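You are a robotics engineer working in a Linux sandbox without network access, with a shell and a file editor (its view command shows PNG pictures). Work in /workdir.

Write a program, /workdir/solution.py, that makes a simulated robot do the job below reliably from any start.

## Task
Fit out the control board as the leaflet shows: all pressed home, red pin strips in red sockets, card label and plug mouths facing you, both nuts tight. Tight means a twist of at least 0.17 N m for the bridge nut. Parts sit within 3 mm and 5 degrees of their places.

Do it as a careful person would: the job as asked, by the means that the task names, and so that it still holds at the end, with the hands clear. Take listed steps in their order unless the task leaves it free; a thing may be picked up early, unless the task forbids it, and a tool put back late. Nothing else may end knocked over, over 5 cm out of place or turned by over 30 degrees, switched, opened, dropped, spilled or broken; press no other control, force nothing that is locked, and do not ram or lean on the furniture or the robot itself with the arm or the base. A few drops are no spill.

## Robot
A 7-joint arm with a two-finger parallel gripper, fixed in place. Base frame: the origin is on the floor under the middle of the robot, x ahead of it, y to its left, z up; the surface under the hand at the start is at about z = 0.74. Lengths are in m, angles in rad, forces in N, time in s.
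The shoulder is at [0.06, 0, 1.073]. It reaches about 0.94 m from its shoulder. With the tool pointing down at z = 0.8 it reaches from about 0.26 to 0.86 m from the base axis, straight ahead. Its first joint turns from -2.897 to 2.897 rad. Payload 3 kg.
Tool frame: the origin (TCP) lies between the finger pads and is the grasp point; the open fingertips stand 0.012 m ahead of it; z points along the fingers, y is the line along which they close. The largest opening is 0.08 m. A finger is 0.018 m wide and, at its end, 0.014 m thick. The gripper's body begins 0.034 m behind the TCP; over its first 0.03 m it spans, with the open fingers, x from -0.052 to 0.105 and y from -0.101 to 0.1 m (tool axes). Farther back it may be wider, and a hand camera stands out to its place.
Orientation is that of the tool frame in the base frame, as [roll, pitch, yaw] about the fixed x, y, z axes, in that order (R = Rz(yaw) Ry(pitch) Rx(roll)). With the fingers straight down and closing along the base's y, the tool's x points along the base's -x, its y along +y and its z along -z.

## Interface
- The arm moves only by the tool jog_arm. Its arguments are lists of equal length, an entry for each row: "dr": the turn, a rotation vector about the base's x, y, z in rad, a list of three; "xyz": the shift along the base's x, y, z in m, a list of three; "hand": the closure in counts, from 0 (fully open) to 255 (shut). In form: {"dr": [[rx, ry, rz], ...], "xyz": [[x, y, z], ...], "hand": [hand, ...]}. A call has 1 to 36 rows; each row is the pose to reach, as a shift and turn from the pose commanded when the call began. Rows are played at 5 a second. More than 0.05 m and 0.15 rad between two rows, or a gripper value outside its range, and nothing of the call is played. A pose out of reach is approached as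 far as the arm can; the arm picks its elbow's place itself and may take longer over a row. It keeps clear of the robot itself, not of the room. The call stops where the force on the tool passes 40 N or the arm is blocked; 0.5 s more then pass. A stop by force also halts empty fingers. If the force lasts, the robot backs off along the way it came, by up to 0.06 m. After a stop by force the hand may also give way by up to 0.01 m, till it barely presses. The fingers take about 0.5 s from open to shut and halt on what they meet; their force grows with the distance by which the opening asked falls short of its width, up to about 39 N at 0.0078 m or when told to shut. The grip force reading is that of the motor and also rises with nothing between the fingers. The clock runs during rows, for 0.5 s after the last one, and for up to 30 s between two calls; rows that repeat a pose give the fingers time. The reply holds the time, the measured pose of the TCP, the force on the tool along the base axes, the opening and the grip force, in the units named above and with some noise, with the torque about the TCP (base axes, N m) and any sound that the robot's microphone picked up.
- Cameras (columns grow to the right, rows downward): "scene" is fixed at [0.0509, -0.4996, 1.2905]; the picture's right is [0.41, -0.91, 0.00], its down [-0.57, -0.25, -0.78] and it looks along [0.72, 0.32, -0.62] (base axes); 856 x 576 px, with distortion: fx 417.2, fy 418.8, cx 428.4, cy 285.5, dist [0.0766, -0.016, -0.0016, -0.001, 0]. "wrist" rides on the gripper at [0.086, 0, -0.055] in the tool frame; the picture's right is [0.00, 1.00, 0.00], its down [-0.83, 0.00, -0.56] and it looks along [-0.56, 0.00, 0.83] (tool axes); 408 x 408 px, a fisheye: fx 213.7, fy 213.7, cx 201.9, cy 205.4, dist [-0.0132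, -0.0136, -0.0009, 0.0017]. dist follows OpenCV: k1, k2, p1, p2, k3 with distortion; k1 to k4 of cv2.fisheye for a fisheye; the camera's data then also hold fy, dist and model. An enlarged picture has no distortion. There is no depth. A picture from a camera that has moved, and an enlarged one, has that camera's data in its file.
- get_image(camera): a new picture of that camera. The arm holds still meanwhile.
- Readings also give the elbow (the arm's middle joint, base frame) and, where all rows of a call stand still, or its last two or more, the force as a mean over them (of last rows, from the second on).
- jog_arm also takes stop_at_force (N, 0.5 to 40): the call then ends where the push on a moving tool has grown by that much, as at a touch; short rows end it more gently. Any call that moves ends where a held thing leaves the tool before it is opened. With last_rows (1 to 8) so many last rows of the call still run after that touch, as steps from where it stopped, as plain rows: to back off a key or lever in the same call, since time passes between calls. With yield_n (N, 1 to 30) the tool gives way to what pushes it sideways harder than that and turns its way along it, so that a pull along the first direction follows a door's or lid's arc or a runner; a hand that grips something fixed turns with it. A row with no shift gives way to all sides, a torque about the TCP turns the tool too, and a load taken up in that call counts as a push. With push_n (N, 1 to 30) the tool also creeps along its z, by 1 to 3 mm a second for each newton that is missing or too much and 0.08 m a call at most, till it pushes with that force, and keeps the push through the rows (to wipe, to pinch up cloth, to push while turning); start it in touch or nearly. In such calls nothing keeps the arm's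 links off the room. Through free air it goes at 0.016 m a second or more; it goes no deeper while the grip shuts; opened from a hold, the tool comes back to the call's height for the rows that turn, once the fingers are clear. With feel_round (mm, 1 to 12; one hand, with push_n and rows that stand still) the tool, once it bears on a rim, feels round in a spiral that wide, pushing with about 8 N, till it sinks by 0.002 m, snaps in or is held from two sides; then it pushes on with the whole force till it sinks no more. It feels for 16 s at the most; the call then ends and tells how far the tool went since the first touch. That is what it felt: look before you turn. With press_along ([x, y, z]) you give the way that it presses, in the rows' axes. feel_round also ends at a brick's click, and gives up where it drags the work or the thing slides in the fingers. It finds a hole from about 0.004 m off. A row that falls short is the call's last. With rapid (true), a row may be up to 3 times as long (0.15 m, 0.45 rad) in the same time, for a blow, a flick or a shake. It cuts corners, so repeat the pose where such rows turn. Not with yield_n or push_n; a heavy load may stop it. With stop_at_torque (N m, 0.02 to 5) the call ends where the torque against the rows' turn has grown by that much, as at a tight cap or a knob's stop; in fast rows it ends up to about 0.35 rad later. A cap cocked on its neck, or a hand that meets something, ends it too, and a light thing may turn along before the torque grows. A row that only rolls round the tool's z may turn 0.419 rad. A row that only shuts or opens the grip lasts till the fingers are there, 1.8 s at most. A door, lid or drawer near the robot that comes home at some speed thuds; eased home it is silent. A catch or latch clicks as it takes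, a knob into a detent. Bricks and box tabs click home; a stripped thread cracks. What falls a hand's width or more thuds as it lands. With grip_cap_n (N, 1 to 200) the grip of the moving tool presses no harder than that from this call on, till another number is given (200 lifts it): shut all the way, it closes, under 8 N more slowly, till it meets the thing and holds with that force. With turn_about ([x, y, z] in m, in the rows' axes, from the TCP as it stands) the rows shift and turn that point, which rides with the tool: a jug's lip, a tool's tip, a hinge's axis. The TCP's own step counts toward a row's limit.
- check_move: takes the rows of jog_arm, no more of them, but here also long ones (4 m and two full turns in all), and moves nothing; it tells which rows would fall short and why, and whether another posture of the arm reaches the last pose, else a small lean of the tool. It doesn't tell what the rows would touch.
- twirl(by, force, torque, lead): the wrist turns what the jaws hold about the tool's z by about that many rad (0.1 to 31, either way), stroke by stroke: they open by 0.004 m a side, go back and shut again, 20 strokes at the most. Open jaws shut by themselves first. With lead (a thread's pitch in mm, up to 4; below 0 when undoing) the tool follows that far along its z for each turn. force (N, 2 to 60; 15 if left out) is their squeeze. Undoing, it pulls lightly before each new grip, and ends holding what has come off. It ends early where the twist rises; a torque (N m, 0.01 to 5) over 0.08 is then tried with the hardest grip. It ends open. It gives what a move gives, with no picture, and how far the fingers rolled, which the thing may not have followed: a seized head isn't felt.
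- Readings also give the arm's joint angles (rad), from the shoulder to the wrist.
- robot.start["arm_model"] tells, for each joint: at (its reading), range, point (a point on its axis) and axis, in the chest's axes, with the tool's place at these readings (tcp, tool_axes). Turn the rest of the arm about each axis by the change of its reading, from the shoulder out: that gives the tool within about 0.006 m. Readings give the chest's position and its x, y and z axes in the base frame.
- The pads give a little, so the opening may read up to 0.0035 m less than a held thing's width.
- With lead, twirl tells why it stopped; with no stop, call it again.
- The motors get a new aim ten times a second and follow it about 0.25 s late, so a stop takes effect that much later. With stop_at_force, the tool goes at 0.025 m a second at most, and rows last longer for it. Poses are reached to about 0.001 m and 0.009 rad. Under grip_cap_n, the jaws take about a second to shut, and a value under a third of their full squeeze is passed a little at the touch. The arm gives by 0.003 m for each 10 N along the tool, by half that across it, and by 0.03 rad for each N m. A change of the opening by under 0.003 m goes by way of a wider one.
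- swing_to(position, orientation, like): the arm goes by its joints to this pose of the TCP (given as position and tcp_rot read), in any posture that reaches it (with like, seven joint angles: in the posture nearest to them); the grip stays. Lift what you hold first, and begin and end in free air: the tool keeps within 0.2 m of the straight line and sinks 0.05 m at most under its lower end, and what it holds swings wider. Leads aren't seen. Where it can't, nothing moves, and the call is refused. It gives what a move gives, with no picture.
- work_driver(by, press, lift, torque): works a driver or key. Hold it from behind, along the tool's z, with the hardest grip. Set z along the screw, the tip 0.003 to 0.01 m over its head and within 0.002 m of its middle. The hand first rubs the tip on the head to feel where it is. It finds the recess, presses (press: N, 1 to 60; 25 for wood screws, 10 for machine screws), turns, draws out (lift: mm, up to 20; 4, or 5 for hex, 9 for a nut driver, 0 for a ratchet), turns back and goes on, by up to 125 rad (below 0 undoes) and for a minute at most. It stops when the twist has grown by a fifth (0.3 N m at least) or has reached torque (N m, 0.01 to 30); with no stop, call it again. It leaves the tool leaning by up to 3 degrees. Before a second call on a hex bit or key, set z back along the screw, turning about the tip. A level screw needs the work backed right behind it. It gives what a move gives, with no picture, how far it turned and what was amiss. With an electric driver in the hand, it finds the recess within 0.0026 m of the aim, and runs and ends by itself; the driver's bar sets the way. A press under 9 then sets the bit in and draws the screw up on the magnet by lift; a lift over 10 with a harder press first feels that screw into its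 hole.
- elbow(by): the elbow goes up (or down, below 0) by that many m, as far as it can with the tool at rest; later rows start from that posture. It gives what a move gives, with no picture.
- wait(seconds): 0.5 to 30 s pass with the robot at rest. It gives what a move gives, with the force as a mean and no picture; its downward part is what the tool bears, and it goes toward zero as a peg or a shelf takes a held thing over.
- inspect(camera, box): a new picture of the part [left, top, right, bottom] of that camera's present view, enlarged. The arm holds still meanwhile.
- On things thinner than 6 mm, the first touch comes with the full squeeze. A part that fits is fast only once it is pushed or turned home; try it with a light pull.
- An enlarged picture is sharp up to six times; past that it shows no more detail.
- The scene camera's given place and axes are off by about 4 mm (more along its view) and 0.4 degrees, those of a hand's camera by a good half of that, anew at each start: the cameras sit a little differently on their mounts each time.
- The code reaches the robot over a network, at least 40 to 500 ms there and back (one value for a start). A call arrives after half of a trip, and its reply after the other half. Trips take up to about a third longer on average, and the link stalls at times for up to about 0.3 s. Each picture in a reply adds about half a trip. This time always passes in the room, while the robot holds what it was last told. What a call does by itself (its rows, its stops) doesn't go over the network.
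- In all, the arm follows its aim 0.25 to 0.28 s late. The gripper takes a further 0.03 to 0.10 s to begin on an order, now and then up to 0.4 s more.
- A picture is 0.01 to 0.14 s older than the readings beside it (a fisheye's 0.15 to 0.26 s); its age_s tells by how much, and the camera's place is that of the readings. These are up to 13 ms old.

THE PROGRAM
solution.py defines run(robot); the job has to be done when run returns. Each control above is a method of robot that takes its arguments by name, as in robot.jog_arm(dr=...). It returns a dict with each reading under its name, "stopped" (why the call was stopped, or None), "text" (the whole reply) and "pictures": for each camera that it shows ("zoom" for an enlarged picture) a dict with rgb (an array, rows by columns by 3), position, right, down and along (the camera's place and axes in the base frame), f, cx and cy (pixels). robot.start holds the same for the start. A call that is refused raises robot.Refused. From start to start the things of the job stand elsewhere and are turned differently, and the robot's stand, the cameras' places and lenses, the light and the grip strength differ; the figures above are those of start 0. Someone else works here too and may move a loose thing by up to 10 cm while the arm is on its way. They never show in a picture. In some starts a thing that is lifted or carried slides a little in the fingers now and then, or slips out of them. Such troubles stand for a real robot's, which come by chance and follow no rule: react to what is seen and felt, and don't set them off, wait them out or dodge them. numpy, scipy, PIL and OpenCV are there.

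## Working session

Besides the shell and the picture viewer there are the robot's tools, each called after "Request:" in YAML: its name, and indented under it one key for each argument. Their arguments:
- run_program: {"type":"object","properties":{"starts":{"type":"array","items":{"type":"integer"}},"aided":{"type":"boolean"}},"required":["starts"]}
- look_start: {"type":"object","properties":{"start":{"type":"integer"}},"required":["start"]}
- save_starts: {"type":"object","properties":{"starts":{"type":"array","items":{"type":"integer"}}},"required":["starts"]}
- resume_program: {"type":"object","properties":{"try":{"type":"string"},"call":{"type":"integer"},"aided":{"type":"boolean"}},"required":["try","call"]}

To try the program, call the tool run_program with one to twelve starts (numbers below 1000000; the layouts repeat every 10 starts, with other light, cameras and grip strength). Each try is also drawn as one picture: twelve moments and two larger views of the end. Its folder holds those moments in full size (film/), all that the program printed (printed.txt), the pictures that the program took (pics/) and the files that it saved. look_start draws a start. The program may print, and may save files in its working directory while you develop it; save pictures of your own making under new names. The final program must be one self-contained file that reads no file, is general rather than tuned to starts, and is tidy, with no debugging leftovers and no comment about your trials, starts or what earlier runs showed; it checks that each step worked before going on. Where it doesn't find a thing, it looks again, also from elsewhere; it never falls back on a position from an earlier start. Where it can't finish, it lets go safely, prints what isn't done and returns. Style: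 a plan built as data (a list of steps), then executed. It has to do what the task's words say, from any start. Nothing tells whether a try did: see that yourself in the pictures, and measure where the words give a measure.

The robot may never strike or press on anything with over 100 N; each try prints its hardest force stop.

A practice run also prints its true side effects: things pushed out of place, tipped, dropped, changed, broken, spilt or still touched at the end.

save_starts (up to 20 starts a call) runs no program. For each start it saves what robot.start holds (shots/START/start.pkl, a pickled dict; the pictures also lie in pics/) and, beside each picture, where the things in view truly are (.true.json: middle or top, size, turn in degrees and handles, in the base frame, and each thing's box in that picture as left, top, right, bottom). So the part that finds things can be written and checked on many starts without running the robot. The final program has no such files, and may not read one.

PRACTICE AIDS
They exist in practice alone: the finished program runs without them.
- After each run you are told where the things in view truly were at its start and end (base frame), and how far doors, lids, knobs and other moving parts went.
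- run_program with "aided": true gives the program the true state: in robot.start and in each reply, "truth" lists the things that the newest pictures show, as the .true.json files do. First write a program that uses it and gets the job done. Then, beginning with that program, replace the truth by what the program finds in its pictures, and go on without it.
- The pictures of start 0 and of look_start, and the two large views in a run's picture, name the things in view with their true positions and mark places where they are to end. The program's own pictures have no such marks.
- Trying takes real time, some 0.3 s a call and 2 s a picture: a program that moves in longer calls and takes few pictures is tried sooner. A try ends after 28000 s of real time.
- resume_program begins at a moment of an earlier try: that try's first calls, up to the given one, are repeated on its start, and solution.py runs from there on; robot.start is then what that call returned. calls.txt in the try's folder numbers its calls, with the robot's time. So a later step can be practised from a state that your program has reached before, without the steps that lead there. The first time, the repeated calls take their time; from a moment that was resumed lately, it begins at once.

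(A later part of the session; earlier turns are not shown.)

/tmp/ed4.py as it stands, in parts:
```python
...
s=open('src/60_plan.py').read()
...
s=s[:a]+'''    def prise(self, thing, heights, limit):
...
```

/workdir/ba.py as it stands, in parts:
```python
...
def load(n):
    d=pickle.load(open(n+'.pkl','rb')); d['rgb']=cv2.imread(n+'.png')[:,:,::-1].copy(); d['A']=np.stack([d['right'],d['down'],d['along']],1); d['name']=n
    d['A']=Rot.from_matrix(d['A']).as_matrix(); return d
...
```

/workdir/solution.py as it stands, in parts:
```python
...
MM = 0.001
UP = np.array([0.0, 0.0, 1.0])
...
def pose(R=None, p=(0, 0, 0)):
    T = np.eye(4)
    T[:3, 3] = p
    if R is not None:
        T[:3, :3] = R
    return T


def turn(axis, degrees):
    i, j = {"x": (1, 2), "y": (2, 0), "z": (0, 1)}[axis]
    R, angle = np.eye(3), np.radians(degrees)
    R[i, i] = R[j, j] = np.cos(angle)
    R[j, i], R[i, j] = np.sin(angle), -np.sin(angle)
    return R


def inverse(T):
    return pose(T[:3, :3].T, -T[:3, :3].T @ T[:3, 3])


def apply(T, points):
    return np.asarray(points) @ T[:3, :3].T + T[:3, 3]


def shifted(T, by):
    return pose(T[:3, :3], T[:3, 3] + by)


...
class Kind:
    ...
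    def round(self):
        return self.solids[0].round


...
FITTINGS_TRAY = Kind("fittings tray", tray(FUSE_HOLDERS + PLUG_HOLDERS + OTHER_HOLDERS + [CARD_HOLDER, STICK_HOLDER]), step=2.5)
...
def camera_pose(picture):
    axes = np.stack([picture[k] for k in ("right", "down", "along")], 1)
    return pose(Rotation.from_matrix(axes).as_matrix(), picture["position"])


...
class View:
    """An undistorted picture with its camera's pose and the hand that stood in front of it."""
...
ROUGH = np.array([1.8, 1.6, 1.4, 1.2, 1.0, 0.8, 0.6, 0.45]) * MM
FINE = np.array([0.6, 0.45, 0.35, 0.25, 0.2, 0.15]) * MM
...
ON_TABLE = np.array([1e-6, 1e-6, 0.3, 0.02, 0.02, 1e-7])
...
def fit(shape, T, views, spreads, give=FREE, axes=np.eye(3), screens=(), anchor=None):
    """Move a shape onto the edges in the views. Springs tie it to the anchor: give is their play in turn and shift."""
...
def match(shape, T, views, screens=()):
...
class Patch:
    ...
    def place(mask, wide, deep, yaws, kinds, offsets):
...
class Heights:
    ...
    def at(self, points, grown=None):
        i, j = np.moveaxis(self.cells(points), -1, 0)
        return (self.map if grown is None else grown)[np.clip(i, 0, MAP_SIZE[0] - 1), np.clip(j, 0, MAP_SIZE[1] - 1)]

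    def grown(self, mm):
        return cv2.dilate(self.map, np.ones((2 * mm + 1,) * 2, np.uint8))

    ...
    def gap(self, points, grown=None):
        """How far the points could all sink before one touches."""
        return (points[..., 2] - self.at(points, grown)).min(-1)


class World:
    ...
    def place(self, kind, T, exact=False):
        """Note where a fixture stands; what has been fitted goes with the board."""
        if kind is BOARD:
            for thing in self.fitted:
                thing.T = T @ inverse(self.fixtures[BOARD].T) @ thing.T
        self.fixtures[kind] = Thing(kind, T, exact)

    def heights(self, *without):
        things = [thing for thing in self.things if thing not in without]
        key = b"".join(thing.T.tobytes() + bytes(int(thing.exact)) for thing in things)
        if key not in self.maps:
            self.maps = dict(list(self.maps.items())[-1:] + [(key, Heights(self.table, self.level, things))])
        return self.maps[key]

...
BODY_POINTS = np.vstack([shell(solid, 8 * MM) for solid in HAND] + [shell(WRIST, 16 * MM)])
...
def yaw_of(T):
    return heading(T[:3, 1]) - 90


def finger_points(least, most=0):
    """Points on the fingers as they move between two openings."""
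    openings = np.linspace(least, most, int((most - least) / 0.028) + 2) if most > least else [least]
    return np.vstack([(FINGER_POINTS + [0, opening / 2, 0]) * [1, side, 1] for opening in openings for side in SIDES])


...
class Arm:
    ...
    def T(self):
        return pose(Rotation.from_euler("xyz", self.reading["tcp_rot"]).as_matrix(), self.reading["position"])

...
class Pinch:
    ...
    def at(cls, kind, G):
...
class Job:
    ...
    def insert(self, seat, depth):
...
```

Request:
run_program:
  starts: [130,131,132,133,134,135,136,137]
  aided: false

```text
start 130: the program ran to its end; ended at 781 s after 510 calls; force stops 0; side effects: none; picture: runs/039_start130/film.png
truly, at the start (base frame, m): control board middle [0.656, 0.012, 0.77], turned -86.0 degrees; fan bridge middle [0.581, 0.283, 0.761], turned -90.0 degrees; blue stepper driver middle [0.41, 0.199, 0.751], turned -41.0 degrees; blue stepper driver middle [0.881, 0.336, 0.751], turned 78.0 degrees; blue stepper driver middle [0.473, 0.019, 0.751], turned 152.0 degrees; blue stepper driver middle [0.634, 0.207, 0.755], turned 162.0 degrees; gold stepper driver middle [0.433, 0.237, 0.751], turned 89.0 degrees; gold stepper driver middle [0.865, 0.287, 0.751], turned -120.0 degrees; red fuse middle [0.48, -0.031, 0.742], turned 152.0 degrees; blue fuse middle [0.734, -0.468, 0.742], turned -102.0 degrees; yellow fuse middle [0.723, -0.147, 0.742], turned 52.0 degrees; terminal plug middle [0.549, -0.486, 0.751], turned 134.0 degrees; terminal plug middle [0.851, -0.255, 0.751], turned 130.0 degrees; terminal plug middle [0.556, -0.205, 0.755], turned 89.0 degrees; plug-in relay middle [0.441, -0.206, 0.755], turned 69.0 degrees; radio module middle [0.523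, 0.099, 0.748], turned -159.0 degrees
truly, at the end (base frame, m): control board middle [0.656, 0.012, 0.77], turned -86.0 degrees; fan bridge middle [0.581, 0.283, 0.761], turned -90.0 degrees; blue stepper driver middle [0.691, 0.089, 0.765], turned -86.0 degrees; blue stepper driver middle [0.972, 0.298, 0.751], turned 124.0 degrees; blue stepper driver middle [0.695, 0.029, 0.765], turned -86.0 degrees; blue stepper driver middle [0.693, 0.06, 0.765], turned -86.0 degrees; gold stepper driver middle [0.433, 0.237, 0.751], turned 89.0 degrees; gold stepper driver middle [0.865, 0.287, 0.751], turned -120.0 degrees; red fuse middle [0.48, -0.031, 0.742], turned 152.0 degrees; blue fuse middle [0.734, -0.468, 0.742], turned -102.0 degrees; yellow fuse middle [0.723, -0.147, 0.742], turned 52.0 degrees; terminal plug middle [0.549, -0.486, 0.751], turned 134.0 degrees; terminal plug middle [0.851, -0.255, 0.751], turned 130.0 degrees; terminal plug middle [0.556, -0.205, 0.755], turned 89.0 degrees; plug-in relay middle [0.441, -0.206, 0.755], turned 69.0 degrees; radio module middle [0.523, 0.099, 0.748], turned -159.0 degrees
blue driver: the blue driver isn't where it was
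blue driver: not in sight
blue driver: not in sight
blue driver: not in sight
blue driver: not in sight
blue driver: not in sight
Not done: blue driver, gold driver, gold driver, red fuse, blue fuse, yellow fuse, plug, plug, plug, memory stick, memory card, radio module, relay, fan bridge, nut, nut

start 131: the program ran to its end; ended at 1949 s after 969 calls; force stops 0; side effects: none; picture: runs/039_start131/film.png
truly, at the start (base frame, m): control board middle [0.646, 0.061, 0.77], turned -92.0 degrees; fan bridge middle [0.581, 0.333, 0.761], turned -90.0 degrees; blue stepper driver middle [0.829, 0.296, 0.751], turned 89.0 degrees; blue stepper driver middle [0.768, -0.011, 0.751], turned -17.0 degrees; blue stepper driver middle [0.531, 0.112, 0.751], turned -144.0 degrees; blue stepper driver middle [0.395, 0.245, 0.751], turned 150.0 degrees; gold stepper driver middle [0.754, 0.471, 0.751], turned -13.0 degrees; gold stepper driver middle [0.507, 0.424, 0.75], turned -161.0 degrees; red fuse middle [0.476, -0.273, 0.742], turned -118.0 degrees; blue fuse middle [0.708, -0.241, 0.746], turned -67.0 degrees; yellow fuse middle [0.542, -0.14, 0.746], turned 93.0 degrees; terminal plug middle [0.472, 0.083, 0.751], turned -174.0 degrees; terminal plug middle [0.479, -0.008, 0.751], turned 103.0 degrees; terminal plug middle [0.77, -0.074, 0.751], turned 33.0 degrees; plug-in relay middle [0.79, -0.309, 0.755], turned -64.0 degrees; radio module middle [0.732, -0.42, 0.748], turned -138.0 degrees
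truly, at the end (base frame, m): control board middle [0.646, 0.061, 0.77], turned -92.0 degrees; fan bridge middle [0.581, 0.333, 0.761], turned -90.0 degrees; blue stepper driver middle [0.685, 0.045, 0.765], turned -92.0 degrees; blue stepper driver middle [0.687, 0.104, 0.765], turned -92.0 degrees; blue stepper driver middle [0.688, 0.135, 0.765], turned -92.0 degrees; blue stepper driver middle [0.686, 0.075, 0.765], turned -92.0 degrees; gold stepper driver middle [0.684, 0.015, 0.765], turned -92.0 degrees; gold stepper driver middle [0.683, -0.015, 0.765], turned -92.0 degrees; red fuse middle [0.645, 0.151, 0.764], turned -92.0 degrees; blue fuse middle [0.402, -0.3, 0.742], turned 75.0 degrees; yellow fuse middle [0.536, -0.139, 0.746], turned 94.0 degrees; terminal plug middle [0.472, 0.083, 0.751], turned -174.0 degrees; terminal plug middle [0.479, -0.008, 0.751], turned 103.0 degrees; terminal plug middle [0.77, -0.074, 0.751], turned 33.0 degrees; plug-in relay middle [0.79, -0.309, 0.755], turned -64.0 degrees; radio module middle [0.732, -0.42, 0.748], turned -138.0 degrees
Not done: blue fuse, yellow fuse, plug, plug, plug, memory stick, memory card, radio module, relay, fan bridge, nut, nut

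start 132: the program ran to its end; ended at 2709 s after 1125 calls; force stops 0; side effects: none; picture: runs/039_start132/film.png
truly, at the start (base frame, m): control board middle [0.648, 0.103, 0.77], turned -95.0 degrees; fan bridge middle [0.5, 0.123, 0.747], turned 84.0 degrees; blue stepper driver middle [0.736, 0.571, 0.751], turned 19.0 degrees; blue stepper driver middle [0.634, 0.527, 0.751], turned 41.0 degrees; blue stepper driver middle [0.736, 0.528, 0.747], turned 179.0 degrees; blue stepper driver middle [0.754, 0.358, 0.755], turned -133.0 degrees; gold stepper driver middle [0.473, 0.296, 0.751], turned 103.0 degrees; gold stepper driver middle [0.667, 0.432, 0.755], turned 131.0 degrees; red fuse middle [0.401, -0.138, 0.742], turned 145.0 degrees; blue fuse middle [0.771, -0.029, 0.742], turned -139.0 degrees; yellow fuse middle [0.553, -0.283, 0.746], turned 146.0 degrees; terminal plug middle [0.674, -0.127, 0.755], turned 44.0 degrees; terminal plug middle [0.82, -0.204, 0.751], turned 180.0 degrees; terminal plug middle [0.776, 0.038, 0.751], turned 35.0 degrees; plug-in relay middle [0.638, -0.38, 0.755], turned -113.0 degrees; radio module middle [0.543, -0.145, 0.752], turned 117.0 degrees
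truly, at the end (base frame, m): control board middle [0.649, 0.102, 0.77], turned -95.0 degrees; fan bridge middle [0.688, 0.098, 0.79], turned 85.0 degrees; gold stepper driver middle [0.682, 0.024, 0.765], turned -95.0 degrees; gold stepper driver middle [0.685, 0.054, 0.765], turned -95.0 degrees; red fuse middle [0.652, 0.192, 0.764], turned 85.0 degrees; blue fuse middle [0.649, 0.158, 0.764], turned 85.0 degrees; yellow fuse middle [0.646, 0.124, 0.764], turned 85.0 degrees; terminal plug middle [0.61, 0.195, 0.764], turned -95.0 degrees; terminal plug middle [0.608, 0.162, 0.764], turned -95.0 degrees; terminal plug middle [0.605, 0.128, 0.764], turned -95.0 degrees; plug-in relay middle [0.603, 0.09, 0.768], turned -95.0 degrees; radio module middle [0.602, 0.051, 0.763], turned -95.0 degrees; memory card middle [0.639, 0.014, 0.768], turned -95.0 degrees; memory stick middle [0.595, 0.012, 0.772], turned 85.0 degrees; bridge nut middle [0.697, 0.204, 0.793], turned -90.0 degrees; bridge nut middle [0.679, -0.007, 0.793], turned 124.0 degrees
radio module: the board isn't where it was
radio module: the radio module isn't where it was
The board is fitted out.

start 133: the program ran to its end; ended at 2278 s after 1168 calls; force stops 2, the hardest at 40 N; side effects: none; picture: runs/039_start133/film.png
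truly, at the start (base frame, m): control board middle [0.669, -0.003, 0.77], turned -86.0 degrees; fan bridge middle [0.518, 0.321, 0.758], turned -28.0 degrees; blue stepper driver middle [0.555, 0.147, 0.751], turned 0.0 degrees; blue stepper driver middle [0.737, 0.301, 0.758], turned -132.0 degrees; blue stepper driver middle [0.784, 0.09, 0.751], turned -14.0 degrees; blue stepper driver middle [0.675, 0.459, 0.751], turned 69.0 degrees; gold stepper driver middle [0.555, -0.01, 0.751], turned -131.0 degrees; gold stepper driver middle [0.558, 0.107, 0.751], turned 117.0 degrees; red fuse middle [0.624, -0.208, 0.746], turned 70.0 degrees; blue fuse middle [0.451, -0.244, 0.742], turned 139.0 degrees; yellow fuse middle [0.822, -0.304, 0.742], turned -47.0 degrees; terminal plug middle [0.768, -0.228, 0.755], turned -75.0 degrees; terminal plug middle [0.504, -0.305, 0.751], turned -27.0 degrees; terminal plug middle [0.622, -0.249, 0.755], turned 33.0 degrees; plug-in relay middle [0.403, -0.327, 0.755], turned -146.0 degrees; radio module middle [0.633, -0.475, 0.748], turned 4.0 degrees
truly, at the end (base frame, m): control board middle [0.669, -0.004, 0.77], turned -86.0 degrees; fan bridge middle [0.709, -0.002, 0.79], turned 94.0 degrees; blue stepper driver middle [0.706, 0.043, 0.765], turned -86.0 degrees; blue stepper driver middle [0.71, -0.017, 0.765], turned -86.0 degrees; blue stepper driver middle [0.704, 0.073, 0.765], turned -86.0 degrees; blue stepper driver middle [0.708, 0.013, 0.765], turned -86.0 degrees; gold stepper driver middle [0.712, -0.047, 0.765], turned -86.0 degrees; gold stepper driver middle [0.714, -0.077, 0.765], turned -86.0 degrees; red fuse middle [0.659, 0.085, 0.764], turned 94.0 degrees; blue fuse middle [0.661, 0.051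, 0.764], turned -86.0 degrees; yellow fuse middle [0.663, 0.018, 0.764], turned 94.0 degrees; terminal plug middle [0.621, 0.015, 0.764], turned -86.0 degrees; terminal plug middle [0.617, 0.082, 0.765], turned -86.0 degrees; terminal plug middle [0.619, 0.048, 0.764], turned -86.0 degrees; plug-in relay middle [0.626, -0.023, 0.768], turned 94.0 degrees; radio module middle [0.63, -0.062, 0.763], turned -86.0 degrees
blue driver: stopped in row 8: the force on the tool passed its limit at 40 N (the readings are from after the stop); the commanded pose is now the measured one
blue driver: it is caught in its tray
plug: the board isn't where it was
The board is fitted out.

start 134: the program ran to its end; ended at 2220 s after 1066 calls; force stops 0; side effects: none; picture: runs/039_start134/film.png
truly, at the start (base frame, m): control board middle [0.684, 0.05, 0.77], turned -90.0 degrees; fan bridge middle [0.546, 0.304, 0.76], turned -87.0 degrees; blue stepper driver middle [0.735, 0.231, 0.755], turned 53.0 degrees; blue stepper driver middle [0.867, 0.355, 0.751], turned 33.0 degrees; blue stepper driver middle [0.82, 0.323, 0.751], turned -42.0 degrees; blue stepper driver middle [0.703, 0.535, 0.751], turned 61.0 degrees; gold stepper driver middle [0.536, 0.11, 0.751], turned 139.0 degrees; gold stepper driver middle [0.687, 0.296, 0.755], turned -143.0 degrees; red fuse middle [0.731, -0.09, 0.742], turned 96.0 degrees; blue fuse middle [0.505, 0.011, 0.742], turned -122.0 degrees; yellow fuse middle [0.546, -0.055, 0.742], turned -34.0 degrees; terminal plug middle [0.438, -0.015, 0.751], turned 130.0 degrees; terminal plug middle [0.617, -0.143, 0.75], turned -92.0 degrees; terminal plug middle [0.678, -0.144, 0.755], turned -120.0 degrees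; plug-in relay middle [0.648, -0.409, 0.748], turned -178.0 degrees; radio module middle [0.478, -0.39, 0.748], turned -71.0 degrees
truly, at the end (base frame, m): control board middle [0.685, 0.05, 0.77], turned -90.0 degrees; fan bridge middle [0.725, 0.051, 0.79], turned 90.0 degrees; blue stepper driver middle [0.725, 0.095, 0.765], turned -90.0 degrees; gold stepper driver middle [0.725, 0.005, 0.765], turned -90.0 degrees; red fuse middle [0.68, 0.14, 0.764], turned 90.0 degrees; blue fuse middle [0.68, 0.106, 0.764], turned 90.0 degrees; yellow fuse middle [0.681, 0.072, 0.764], turned 90.0 degrees; terminal plug middle [0.638, 0.106, 0.764], turned -90.0 degrees; terminal plug middle [0.639, 0.072, 0.764], turned -89.0 degrees; terminal plug middle [0.638, 0.14, 0.764], turned -90.0 degrees; plug-in relay middle [0.641, 0.034, 0.768], turned 90.0 degrees; radio module middle [0.643, -0.006, 0.763], turned -90.0 degrees; memory card middle [0.683, -0.038, 0.768], turned -90.0 degrees; memory stick middle [0.639, -0.044, 0.772], turned 90.0 degrees; bridge nut middle [0.725, -0.056, 0.793], turned 19.0 degrees; bridge nut middle [0.724, 0.156, 0.793], turned 158.0 degrees
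plug: stopped in row 8: the held thing left the tool; the commanded pose is now the measured one
The board is fitted out.

start 135: the program ran to its end; ended at 2360 s after 1129 calls; force stops 0; side effects: none; picture: runs/039_start135/film.png
truly, at the start (base frame, m): control board middle [0.662, 0.053, 0.77], turned 88.0 degrees; fan bridge middle [0.518, 0.411, 0.759], turned -45.0 degrees; blue stepper driver middle [0.453, 0.206, 0.751], turned -79.0 degrees; blue stepper driver middle [0.809, 0.287, 0.751], turned 172.0 degrees; blue stepper driver middle [0.747, 0.441, 0.755], turned 73.0 degrees; blue stepper driver middle [0.653, 0.398, 0.751], turned -160.0 degrees; gold stepper driver middle [0.784, 0.195, 0.751], turned 125.0 degrees; gold stepper driver middle [0.849, 0.357, 0.751], turned 159.0 degrees; red fuse middle [0.534, 0.032, 0.742], turned 158.0 degrees; blue fuse middle [0.55, -0.384, 0.742], turned -179.0 degrees; yellow fuse middle [0.791, -0.224, 0.742], turned -175.0 degrees; terminal plug middle [0.541, -0.336, 0.755], turned -80.0 degrees; terminal plug middle [0.46, -0.017, 0.751], turned 19.0 degrees; terminal plug middle [0.614, -0.265, 0.755], turned -53.0 degrees; plug-in relay middle [0.511, -0.189, 0.755], turned -29.0 degrees; radio module middle [0.732, -0.327, 0.752], turned -91.0 degrees
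truly, at the end (base frame, m): control board middle [0.663, 0.053, 0.77], turned 88.0 degrees; fan bridge middle [0.623, 0.055, 0.79], turned -92.0 degrees; blue stepper driver middle [0.621, 0.009, 0.765], turned 88.0 degrees; gold stepper driver middle [0.624, 0.099, 0.765], turned 88.0 degrees; red fuse middle [0.663, -0.038, 0.764], turned -92.0 degrees; blue fuse middle [0.665, -0.004, 0.764], turned -92.0 degrees; yellow fuse middle [0.666, 0.031, 0.764], turned -92.0 degrees; terminal plug middle [0.707, -0.005, 0.765], turned 88.0 degrees; terminal plug middle [0.705, -0.039, 0.765], turned 88.0 degrees; terminal plug middle [0.708, 0.029, 0.764], turned 88.0 degrees; plug-in relay middle [0.707, 0.067, 0.768], turned -92.0 degrees; radio module middle [0.706, 0.106, 0.762], turned 88.0 degrees; memory card middle [0.668, 0.14, 0.768], turned 88.0 degrees; memory stick middle [0.712, 0.145, 0.772], turned -92.0 degrees; bridge nut middle [0.619, -0.052, 0.793], turned 106.0 degrees; bridge nut middle [0.626, 0.16, 0.793], turned 18.0 degrees
plug: the plug isn't where it was
radio module: the board isn't where it was
The board is fitted out.

start 136: the program ran to its end; ended at 2216 s after 984 calls; force stops 0; side effects: none; picture: runs/039_start136/film.png
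truly, at the start (base frame, m): control board middle [0.519, -0.033, 0.77], turned 4.0 degrees; fan bridge middle [0.506, 0.216, 0.754], turned -89.0 degrees; blue stepper driver middle [0.83, 0.312, 0.751], turned 131.0 degrees; blue stepper driver middle [0.742, -0.007, 0.751], turned 14.0 degrees; blue stepper driver middle [0.749, 0.114, 0.751], turned -155.0 degrees; blue stepper driver middle [0.718, 0.166, 0.757], turned -22.0 degrees; gold stepper driver middle [0.594, 0.234, 0.755], turned -134.0 degrees; gold stepper driver middle [0.622, 0.375, 0.755], turned -173.0 degrees; red fuse middle [0.719, 0.051, 0.742], turned 98.0 degrees; blue fuse middle [0.767, -0.245, 0.742], turned -173.0 degrees; yellow fuse middle [0.718, -0.147, 0.742], turned -94.0 degrees; terminal plug middle [0.523, -0.38, 0.755], turned -57.0 degrees; terminal plug middle [0.659, 0.08, 0.751], turned -112.0 degrees; terminal plug middle [0.667, -0.307, 0.755], turned 176.0 degrees; plug-in relay middle [0.64, 0.125, 0.755], turned -41.0 degrees; radio module middle [0.512, -0.235, 0.753], turned 104.0 degrees
truly, at the end (base frame, m): control board middle [0.52, -0.035, 0.77], turned 3.0 degrees; fan bridge middle [0.517, 0.004, 0.79], turned -177.0 degrees; blue stepper driver middle [0.533, 0.006, 0.765], turned 3.0 degrees; blue stepper driver middle [0.443, 0.001, 0.765], turned 3.0 degrees; blue stepper driver middle [0.473, 0.002, 0.765], turned 3.0 degrees; blue stepper driver middle [0.503, 0.004, 0.765], turned 3.0 degrees; gold stepper driver middle [0.592, 0.009, 0.765], turned 3.0 degrees; gold stepper driver middle [0.562, 0.008, 0.765], turned 3.0 degrees; red fuse middle [0.43, -0.044, 0.764], turned -177.0 degrees; blue fuse middle [0.464, -0.042, 0.764], turned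 -177.0 degrees; yellow fuse middle [0.499, -0.04, 0.764], turned -177.0 degrees; terminal plug middle [0.501, -0.082, 0.764], turned 3.0 degrees; terminal plug middle [0.467, -0.084, 0.764], turned 3.0 degrees; terminal plug middle [0.433, -0.086, 0.764], turned 3.0 degrees; plug-in relay middle [0.538, -0.078, 0.768], turned 3.0 degrees; radio module middle [0.577, -0.074, 0.763], turned 3.0 degrees
The board is fitted out.

start 137: the program ran to its end; ended at 2893 s after 1326 calls; force stops 0; side effects: none; picture: runs/039_start137/film.png
truly, at the start (base frame, m): control board middle [0.578, 0.009, 0.77], turned -166.0 degrees; fan bridge middle [0.543, 0.258, 0.76], turned -61.0 degrees; blue stepper driver middle [0.789, 0.334, 0.751], turned 133.0 degrees; blue stepper driver middle [0.722, 0.472, 0.751], turned 33.0 degrees; blue stepper driver middle [0.747, 0.144, 0.751], turned -115.0 degrees; blue stepper driver middle [0.705, 0.373, 0.755], turned 49.0 degrees; gold stepper driver middle [0.609, 0.393, 0.755], turned 2.0 degrees; gold stepper driver middle [0.786, 0.114, 0.751], turned -87.0 degrees; red fuse middle [0.686, -0.184, 0.746], turned -180.0 degrees; blue fuse middle [0.642, -0.353, 0.746], turned -40.0 degrees; yellow fuse middle [0.627, -0.178, 0.746], turned 69.0 degrees; terminal plug middle [0.69, -0.219, 0.755], turned -59.0 degrees; terminal plug middle [0.766, -0.286, 0.755], turned -118.0 degrees; terminal plug middle [0.664, -0.145, 0.751], turned 156.0 degrees; plug-in relay middle [0.684, -0.494, 0.755], turned -116.0 degrees; radio module middle [0.545, -0.178, 0.752], turned -164.0 degrees
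truly, at the end (base frame, m): control board middle [0.577, 0.008, 0.77], turned -166.0 degrees; fan bridge middle [0.587, -0.031, 0.79], turned -166.0 degrees; gold stepper driver middle [0.514, -0.049, 0.765], turned -166.0 degrees; red fuse middle [0.663, 0.034, 0.764], turned 14.0 degrees; blue fuse middle [0.63, 0.026, 0.764], turned 14.0 degrees; yellow fuse middle [0.598, 0.018, 0.764], turned 14.0 degrees; terminal plug middle [0.62, 0.067, 0.764], turned -166.0 degrees; terminal plug middle [0.653, 0.075, 0.764], turned -166.0 degrees; terminal plug middle [0.587, 0.058, 0.764], turned -166.0 degrees; plug-in relay middle [0.55, 0.047, 0.768], turned 14.0 degrees; radio module middle [0.513, 0.036, 0.763], turned -166.0 degrees; memory card middle [0.491, -0.011, 0.768], turned -166.0 degrees; memory stick middle [0.475, 0.03, 0.772], turned 14.0 degrees; bridge nut middle [0.484, -0.056, 0.793], turned -177.0 degrees; bridge nut middle [0.689, -0.005, 0.793], turned 116.0 degrees; control board fittings tray middle [0.652, -0.287, 0.748], turned -90.0 degrees
blue driver: the blue driver isn't where it was
fan bridge: stopped in row 5: the held thing left the tool; the commanded pose is now the measured one
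fan bridge: the fan bridge isn't where it was
nut: stopped in row 16: the held thing left the tool; the commanded pose is now the measured one
The board is fitted out.
```

```bash
cd /workdir; ls runs/039_start130 runs/039_start130/film; ls runs/039_start130/pics | wc -l; head -5 runs/039_start130/calls.txt; grep -n -v "jog_arm" runs/039_start130/calls.txt | sed -n 1,400p | awk '{print}' | cut -c1-110 | sed -n 75,150p
```

```text
runs/039_start130:
calls.txt
film
film.png
pics
printed.txt
solution.py

runs/039_start130/film:
00_0s.png
01_24s.png
02_65s.png
03_87s.png
04_133s.png
05_171s.png
06_249s.png
07_312s.png
08_433s.png
09_541s.png
10_708s.png
11_781s.png
462
1 3.1 s jog_arm
2 4.7 s swing_to
3 6.0 s jog_arm
4 7.1 s jog_arm
5 7.3 s get_image
132:132 180.3 s inspect
133:133 180.6 s inspect
136:136 187.7 s inspect
137:137 188.1 s inspect
138:138 188.3 s inspect
139:139 188.7 s inspect
142:142 194.0 s inspect
143:143 194.3 s inspect
144:144 194.6 s inspect
147:147 198.2 s inspect
148:148 198.5 s inspect
151:151 201.7 s inspect
152:152 202.0 s inspect
156:156 211.3 s inspect
157:157 211.6 s inspect
159:159 216.9 s swing_to
162:162 220.2 s inspect
165:165 223.7 s inspect
168:168 227.5 s inspect
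171:171 232.9 s inspect
174:174 251.2 s inspect
182:182 269.3 s inspect
196:196 298.7 s inspect
199:199 310.6 s swing_to
202:202 314.5 s inspect
210:210 338.7 s swing_to
213:213 342.5 s inspect
227:227 372.3 s inspect
231:231 384.5 s inspect
240:240 408.6 s inspect
254:254 437.4 s inspect
258:258 450.2 s inspect
263:263 463.9 s swing_to
266:266 466.6 s get_image
267:267 466.9 s inspect
268:268 467.2 s inspect
269:269 467.5 s inspect
270:270 467.8 s inspect
273:273 472.8 s get_image
274:274 473.1 s inspect
275:275 473.4 s inspect
276:276 473.7 s inspect
277:277 474.0 s inspect
279:279 480.3 s swing_to
282:282 482.9 s get_image
283:283 483.3 s inspect
284:284 483.6 s inspect
285:285 483.9 s inspect
286:286 484.2 s inspect
289:289 488.1 s get_image
290:290 488.4 s inspect
291:291 488.7 s inspect
294:294 493.6 s get_image
295:295 493.9 s inspect
296:296 494.2 s inspect
299:299 499.0 s get_image
300:300 499.3 s inspect
301:301 499.6 s inspect
304:304 509.6 s inspect
305:305 509.9 s inspect
308:308 514.3 s inspect
313:313 524.9 s get_image
314:314 525.2 s inspect
315:315 525.5 s inspect
316:316 525.8 s inspect
317:317 526.1 s inspect
320:320 531.2 s get_image
321:321 531.5 s inspect
322:322 531.8 s inspect
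323:323 532.1 s inspect
324:324 532.4 s inspect
326:326 538.2 s swing_to
329:329 540.9 s get_image
330:330 541.2 s inspect
331:331 541.5 s inspect
332:332 541.8 s inspect
```

View /workdir/runs/039_start130/film.png

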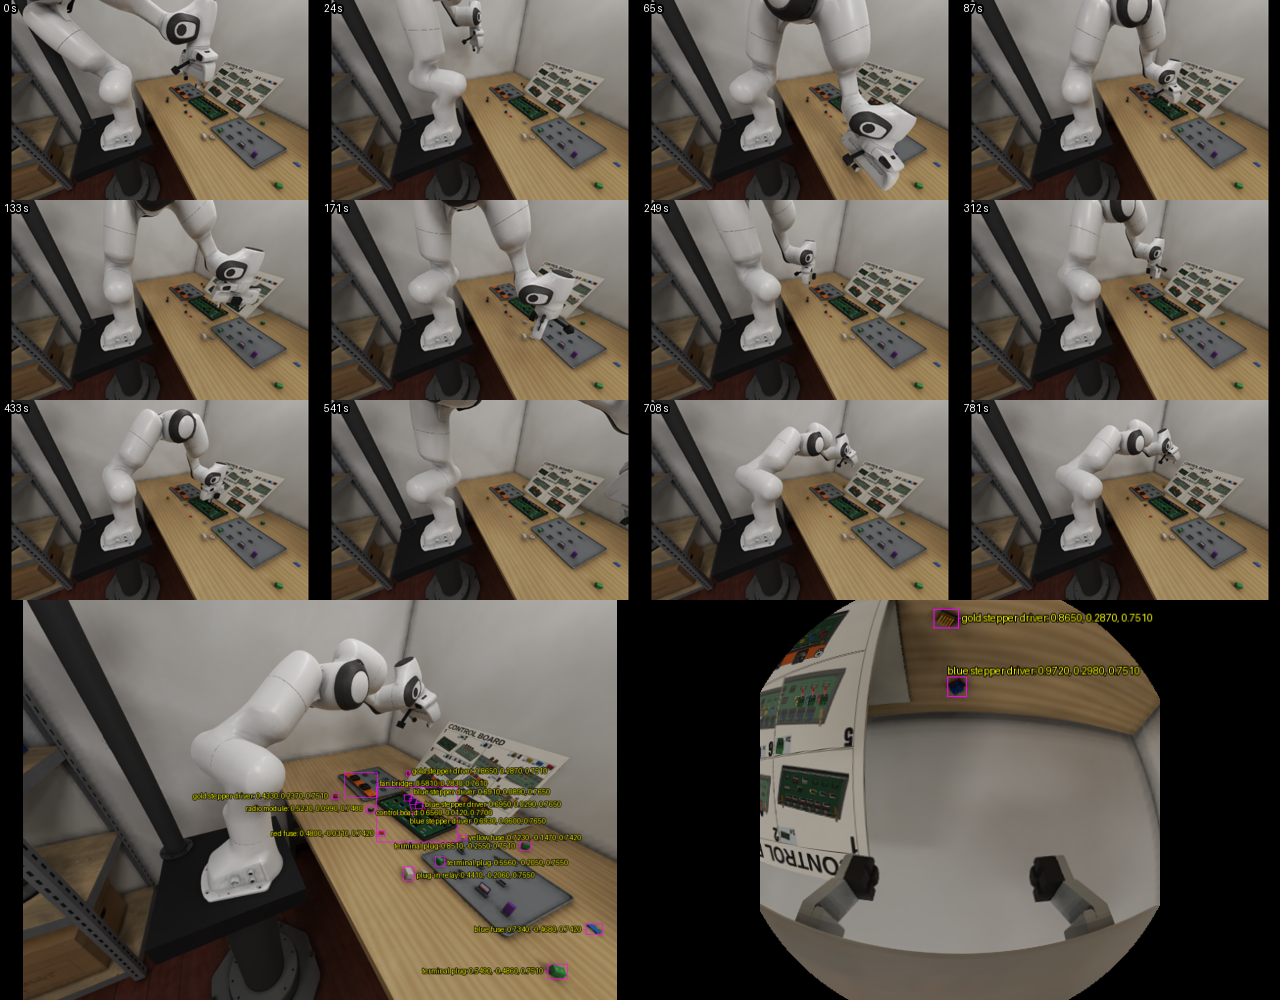

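```bash
cd /workdir; ls runs/039_start130/pics | sed -n 225,262p | grep png; sed -n 254,263p runs/039_start130/calls.txt; cat mont.py; echo; ls runs/039_start131/pics | grep -c png; grep -v jog_arm runs/039_start131/calls.txt | awk '$2>600' | awk '{printf "%s:%s:%s  ", $1, $2, substr($4,1,4)}'
```

```text
327_zoom.png
331_wrist.png
332_zoom.png
333_zoom.png
336_wrist.png
337_zoom.png
338_zoom.png
341_wrist.png
342_zoom.png
343_zoom.png
346_zoom.png
347_zoom.png
351_zoom.png
356_wrist.png
357_zoom.png
358_zoom.png
359_zoom.png
360_zoom.png
363_wrist.png
254 437.4 s inspect
255 443.5 s jog_arm
256 447.6 s jog_arm
257 450.0 s jog_arm
258 450.2 s inspect
259 451.6 s jog_arm
260 454.3 s jog_arm
261 460.5 s jog_arm
262 462.4 s jog_arm
263 463.9 s swing_to
import sys
from PIL import Image, ImageDraw
def mont(files,out,cols,rot=0,scale=1,label=True):
    ims=[Image.open(f).convert('RGB') for f in files]
    if rot: ims=[i.rotate(rot) for i in ims]
    if scale!=1: ims=[i.resize((int(i.width*scale),int(i.height*scale)),Image.LANCZOS) for i in ims]
    w=max(i.width for i in ims);h=max(i.height for i in ims)
    W=Image.new('RGB',(w*cols,h*((len(ims)+cols-1)//cols)))
    d=ImageDraw.Draw(W)
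    for k,i in enumerate(ims):
        W.paste(i,((k%cols)*w,(k//cols)*h))
        if label: d.text(((k%cols)*w+2,(k//cols)*h+2),files[k].split('/')[-1],fill=(255,255,0))
    W.save(out)
if __name__=='__main__':
    mont(sys.argv[5:],sys.argv[1],int(sys.argv[2]),int(sys.argv[3]),float(sys.argv[4]))

196
343:618.4:insp  357:647.9:insp  360:683.5:insp  368:709.5:swin  377:728.9:insp  380:732.5:insp  383:736.7:insp  391:756.2:insp  405:785.5:insp  407:792.7:swin  410:796.8:insp  426:830.7:insp  429:834.3:insp  433:846.2:insp  443:870.4:insp  457:897.4:insp  460:901.0:insp  462:907.4:swin  465:911.3:insp  474:934.6:swin  477:938.5:insp  491:967.4:insp  495:981.0:insp  504:1003.9:insp  515:1027.8:swin  518:1031.1:insp  521:1036.3:insp  524:1041.4:insp  539:1074.7:insp  542:1078.3:insp  545:1084.8:insp  554:1106.7:insp  564:1126.4:insp  567:1130.1:insp  570:1134.8:insp  586:1169.5:insp  589:1173.1:insp  592:1179.7:insp  601:1202.0:insp  611:1221.5:insp  614:1225.1:insp  617:1229.7:insp  633:1264.5:insp  636:1268.1:insp  639:1274.8:insp  647:1295.7:insp  655:1312.6:insp  658:1316.2:insp  661:1320.5:insp  668:1338.5:swin  678:1357.2:insp  681:1361.6:insp  684:1368.8:insp  692:1389.7:insp  700:1406.6:insp  703:1410.3:insp  706:1414.9:insp  715:1435.4:swin  727:1457.0:insp  729:1461.2:swin  732:1464.5:insp  735:1471.1:insp  743:1491.5:insp  753:1511.1:insp  756:1515.5:insp  759:1521.7:insp  776:1557.8:insp  779:1561.3:insp  782:1568.0:insp  790:1588.7:insp  800:1608.3:insp  803:1611.9:insp  806:1616.5:insp  814:1635.3:swin  825:1655.3:insp  828:1659.0:insp  831:1665.5:insp  840:1687.2:insp  849:1705.6:insp  852:1709.2:insp  855:1713.7:insp  862:1731.2:swin  873:1751.2:insp  876:1755.6:insp  879:1762.2:insp  887:1784.3:insp  895:1801.2:insp  898:1804.9:insp  901:1809.5:insp  908:1827.5:swin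  917:1844.5:insp  920:1848.9:insp  923:1855.6:insp  932:1877.8:insp  942:1897.5:insp  945:1901.2:insp  948:1905.8:insp  956:1925.1:swin  966:1944.3:insp  969:1948.8:insp  
```

View /workdir/runs/039_start131/film.png

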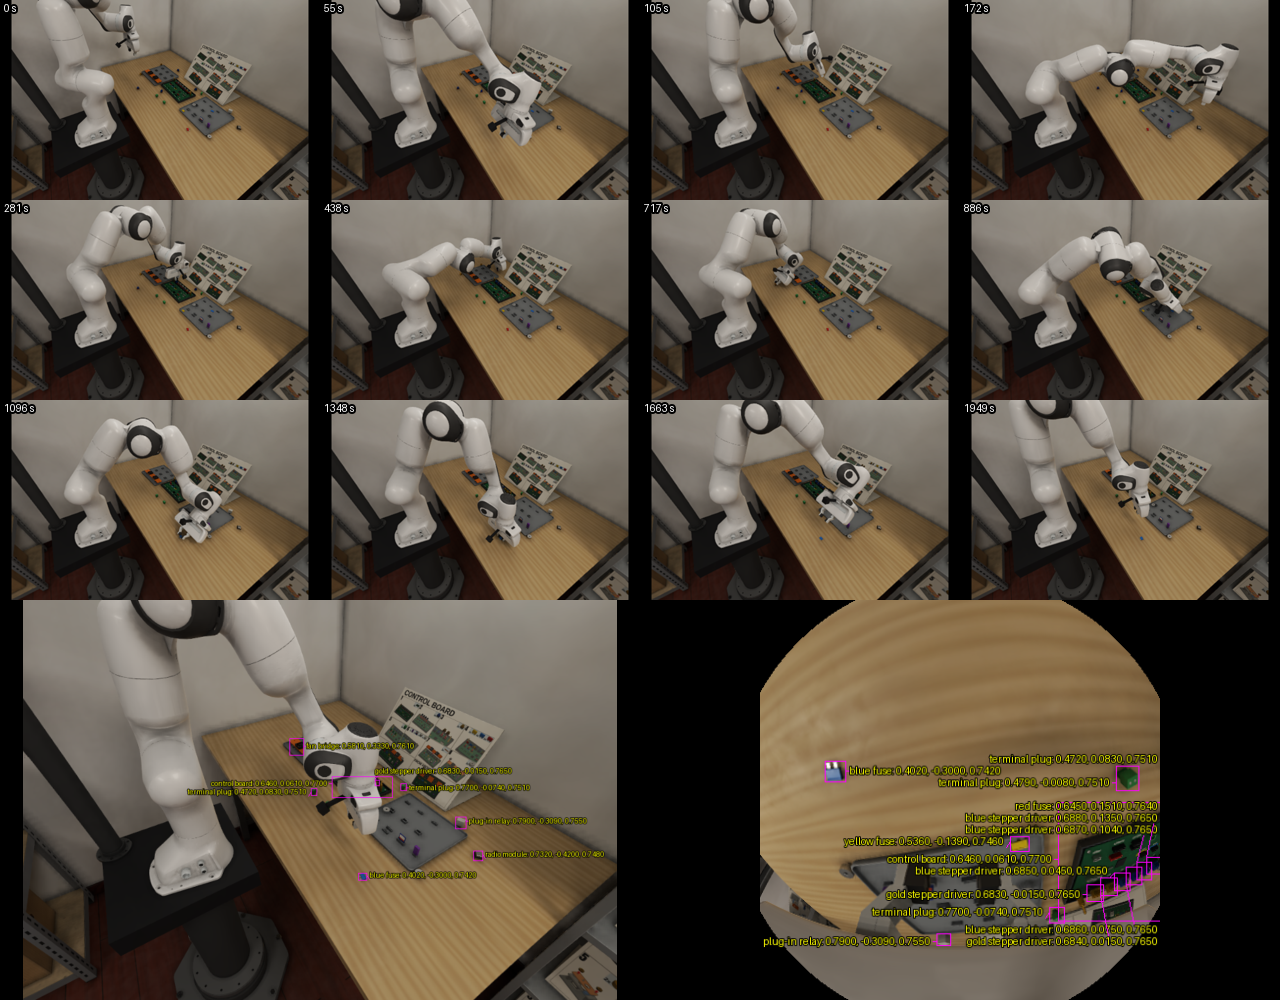

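```bash
cd /workdir; ls runs/039_start131/pics | grep png | tail -75 | tr '\n' ' '; python mont.py /tmp/m.png 8 180 0.39 $(ls runs/039_start131/pics/*.png | tail -72 | head -40); python -c "
from PIL import Image; print(Image.open('/tmp/m.png').size)"; ls runs/039_start130/pics | grep png | sed -n 100,114p | tr '\n' ' '
```

```text
461_zoom.png 477_zoom.png 480_zoom.png 485_zoom.png 495_zoom.png 510_zoom.png 513_zoom.png 518_zoom.png 531_zoom.png 545_zoom.png 549_zoom.png 559_zoom.png 573_zoom.png 576_zoom.png 580_zoom.png 595_zoom.png 598_zoom.png 601_zoom.png 611_zoom.png 621_zoom.png 624_zoom.png 627_zoom.png 644_zoom.png 647_zoom.png 650_zoom.png 659_zoom.png 670_zoom.png 673_zoom.png 676_zoom.png 692_zoom.png 695_zoom.png 698_zoom.png 707_zoom.png 715_zoom.png 718_zoom.png 721_zoom.png 739_zoom.png 742_zoom.png 745_zoom.png 753_zoom.png 761_zoom.png 764_zoom.png 767_zoom.png 789_zoom.png 794_zoom.png 797_zoom.png 805_zoom.png 816_zoom.png 819_zoom.png 822_zoom.png 839_zoom.png 842_zoom.png 845_zoom.png 854_zoom.png 864_zoom.png 867_zoom.png 870_zoom.png 889_zoom.png 892_zoom.png 896_zoom.png 905_zoom.png 914_zoom.png 917_zoom.png 920_zoom.png 939_zoom.png 942_zoom.png 945_zoom.png 953_zoom.png 961_zoom.png 964_zoom.png 967_zoom.png 984_zoom.png 987_zoom.png 990_zoom.png 999_zoom.png (1272, 795)
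308_zoom.png 309_zoom.png 310_zoom.png 311_zoom.png 314_wrist.png 315_zoom.png 316_zoom.png 317_zoom.png 318_zoom.png 323_wrist.png 324_zoom.png 325_zoom.png 326_zoom.png 327_zoom.png 331_wrist.png 
```

View /tmp/m.png

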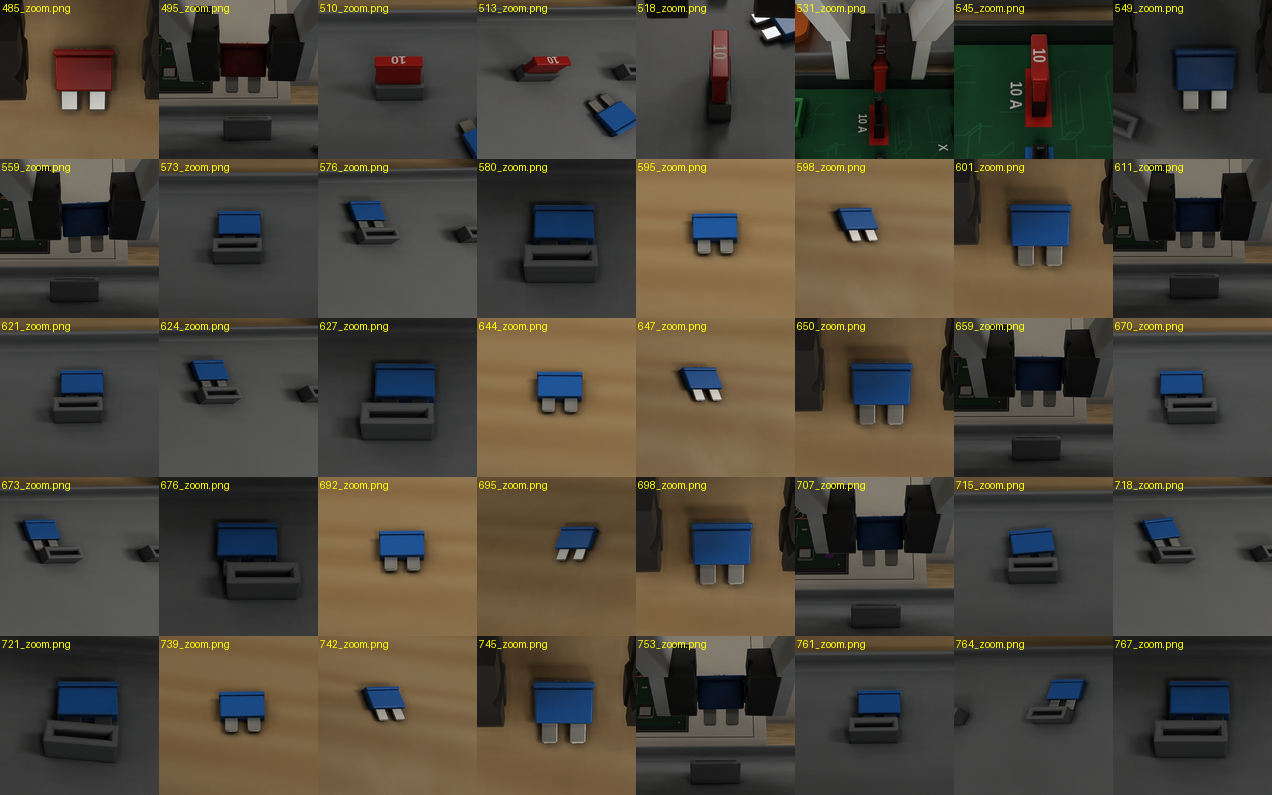

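```bash
cd /workdir; ls runs/039_start130/pics | grep png | sed -n 92,100p | tr '\n' ' '; python mont.py /tmp/m.png 4 180 0.75 $(ls runs/039_start130/pics/*zoom.png | awk -F/ '{n=$NF+0; if (n>=280 && n<=303) print}' | tail -2) runs/039_start131/pics/549_zoom.png runs/039_start131/pics/559_zoom.png; cat runs/039_start131/pics/559_zoom.json | head -c 900
```

```text
236_zoom.png 248_zoom.png 264_zoom.png 268_zoom.png 278_zoom.png 294_zoom.png 298_zoom.png 307_wrist.png 308_zoom.png {"position": [0.617, -0.2079, 0.7771], "right": [-0.0011, 1.0, 0.0027], "down": [0.3362, -0.0022, 0.9418], "along": [0.9418, 0.0019, -0.3362], "f": 700.7, "cx": 204.9, "cy": -7.6, "age_s": 0.197}
```

View /tmp/m.png

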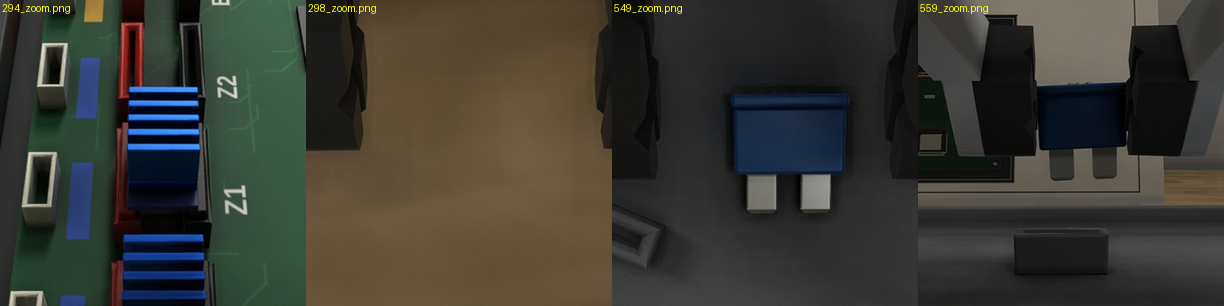

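```bash
cd /workdir; cat > /tmp/g131.py <<'EOF'
import sys, json; sys.path.insert(0,'/workdir')
from solution import *
import pickle
d='/workdir/runs/039_start131/pics/'
def cam(n):
    j=json.load(open(d+'%d_zoom.json'%n)); return camera_pose(j), j
mount=pose(Rotation.from_matrix(np.array([[0,1,0],[-0.829,0,-0.559],[-0.559,0,0.829]]).T).as_matrix(),[0.086,0,-0.055])
C,j=cam(549); T=C@inverse(mount)
print('tool', np.round(T[:3,3],4), 'yaw', yaw_of(T), 'pitch', np.degrees(np.arcsin(T[2,0])), 'roll', np.degrees(np.arcsin(T[2,1])))
W=World(); W.place(FITTINGS_TRAY, pose(turn('z',-90),(0.651,-0.237,0.74)), True)
H=W.heights(); G=shifted(T,-0.030*UP)
for o in (0.029,0.025,0.019):
    P=apply(G,finger_points(o)); g=P[:,2]-H.at(P); k=g.argmin(); up=H.at(P)>0.746
    print(o,'gap %.1f'%(g[k]*1000), 'over holders', np.round(g[up].min()*1000,1) if up.any() else None, [ '%d:%.1f'%(m,H.gap(P,H.grown(m))*1000) for m in (1,2,3,4,6)])
P=apply(G,BODY_POINTS); print('body', [ '%d:%.1f'%(m,H.gap(P,H.grown(m))*1000) for m in (0,1,2,4,6,10)], np.round(P[(P[:,2]-H.at(P,H.grown(6))).argmin()],3))
# fit the tray in the views before and after
class Cam: 
    def __init__(s): s.mount=mount; s.error=np.zeros(7); s.cast=np.zeros(2)
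c=Cam()
def view(n,o=0.025):
    j=json.load(open(d+'%d_zoom.json'%n)); j['rgb']=cv2.imread(d+'%d_zoom.png'%n)[:,:,::-1]; return View(j,c,o)
T0=W.fixtures[FITTINGS_TRAY].T
for ns in ((510,513),(518,),(549,),(573,576),(621,624),(670,673),(761,764),(984,987)):
    vs=[view(n) for n in ns]; best=None
    for dx in (-6,-3,0,3):
        for dy in (-3,0,3):
            F=fit(FITTINGS_TRAY.shape,shifted(T0,np.array([dx,dy,0])*MM),vs,np.r_[ROUGH,FINE],ON_TABLE*[1,1,1e-5,1,1,1]); m=match(FITTINGS_TRAY.shape,F,vs)
            if best is None or m.edges>best.edges: best=m
    print(ns, np.round((best.T-T0)[:2,3]*1000,1), '%.2f'%best.edges)
EOF
python /tmp/g131.py
```

```text
tool [ 0.6992 -0.2453  0.7903] yaw -157.00589126358702 pitch 51.297635647409734 roll 0.22900898132847078
0.029 gap 1.5 over holders 13.8 ['1:1.5', '2:1.5', '3:1.5', '4:1.5', '6:1.5']
0.025 gap 1.5 over holders 21.6 ['1:1.5', '2:1.5', '3:1.5', '4:1.5', '6:1.5']
0.019 gap 1.5 over holders None ['1:1.5', '2:1.5', '3:1.5', '4:1.5', '6:1.5']
body ['0:4.3', '1:4.3', '2:4.3', '4:4.3', '6:4.3', '10:-4.1'] [ 0.629 -0.258  0.748]
(510, 513) [3.3 0.4] 0.70
(518,) [-2.4 -1. ] 0.63
(549,) [ 0. -3.] 1.00
(573, 576) [1.4 2. ] 0.79
(621, 624) [1.1 1.8] 0.77
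(670, 673) [0.6 1.7] 0.77
(761, 764) [-0.8  1.6] 0.70
(984, 987) [-6. -3.] 1.00
```

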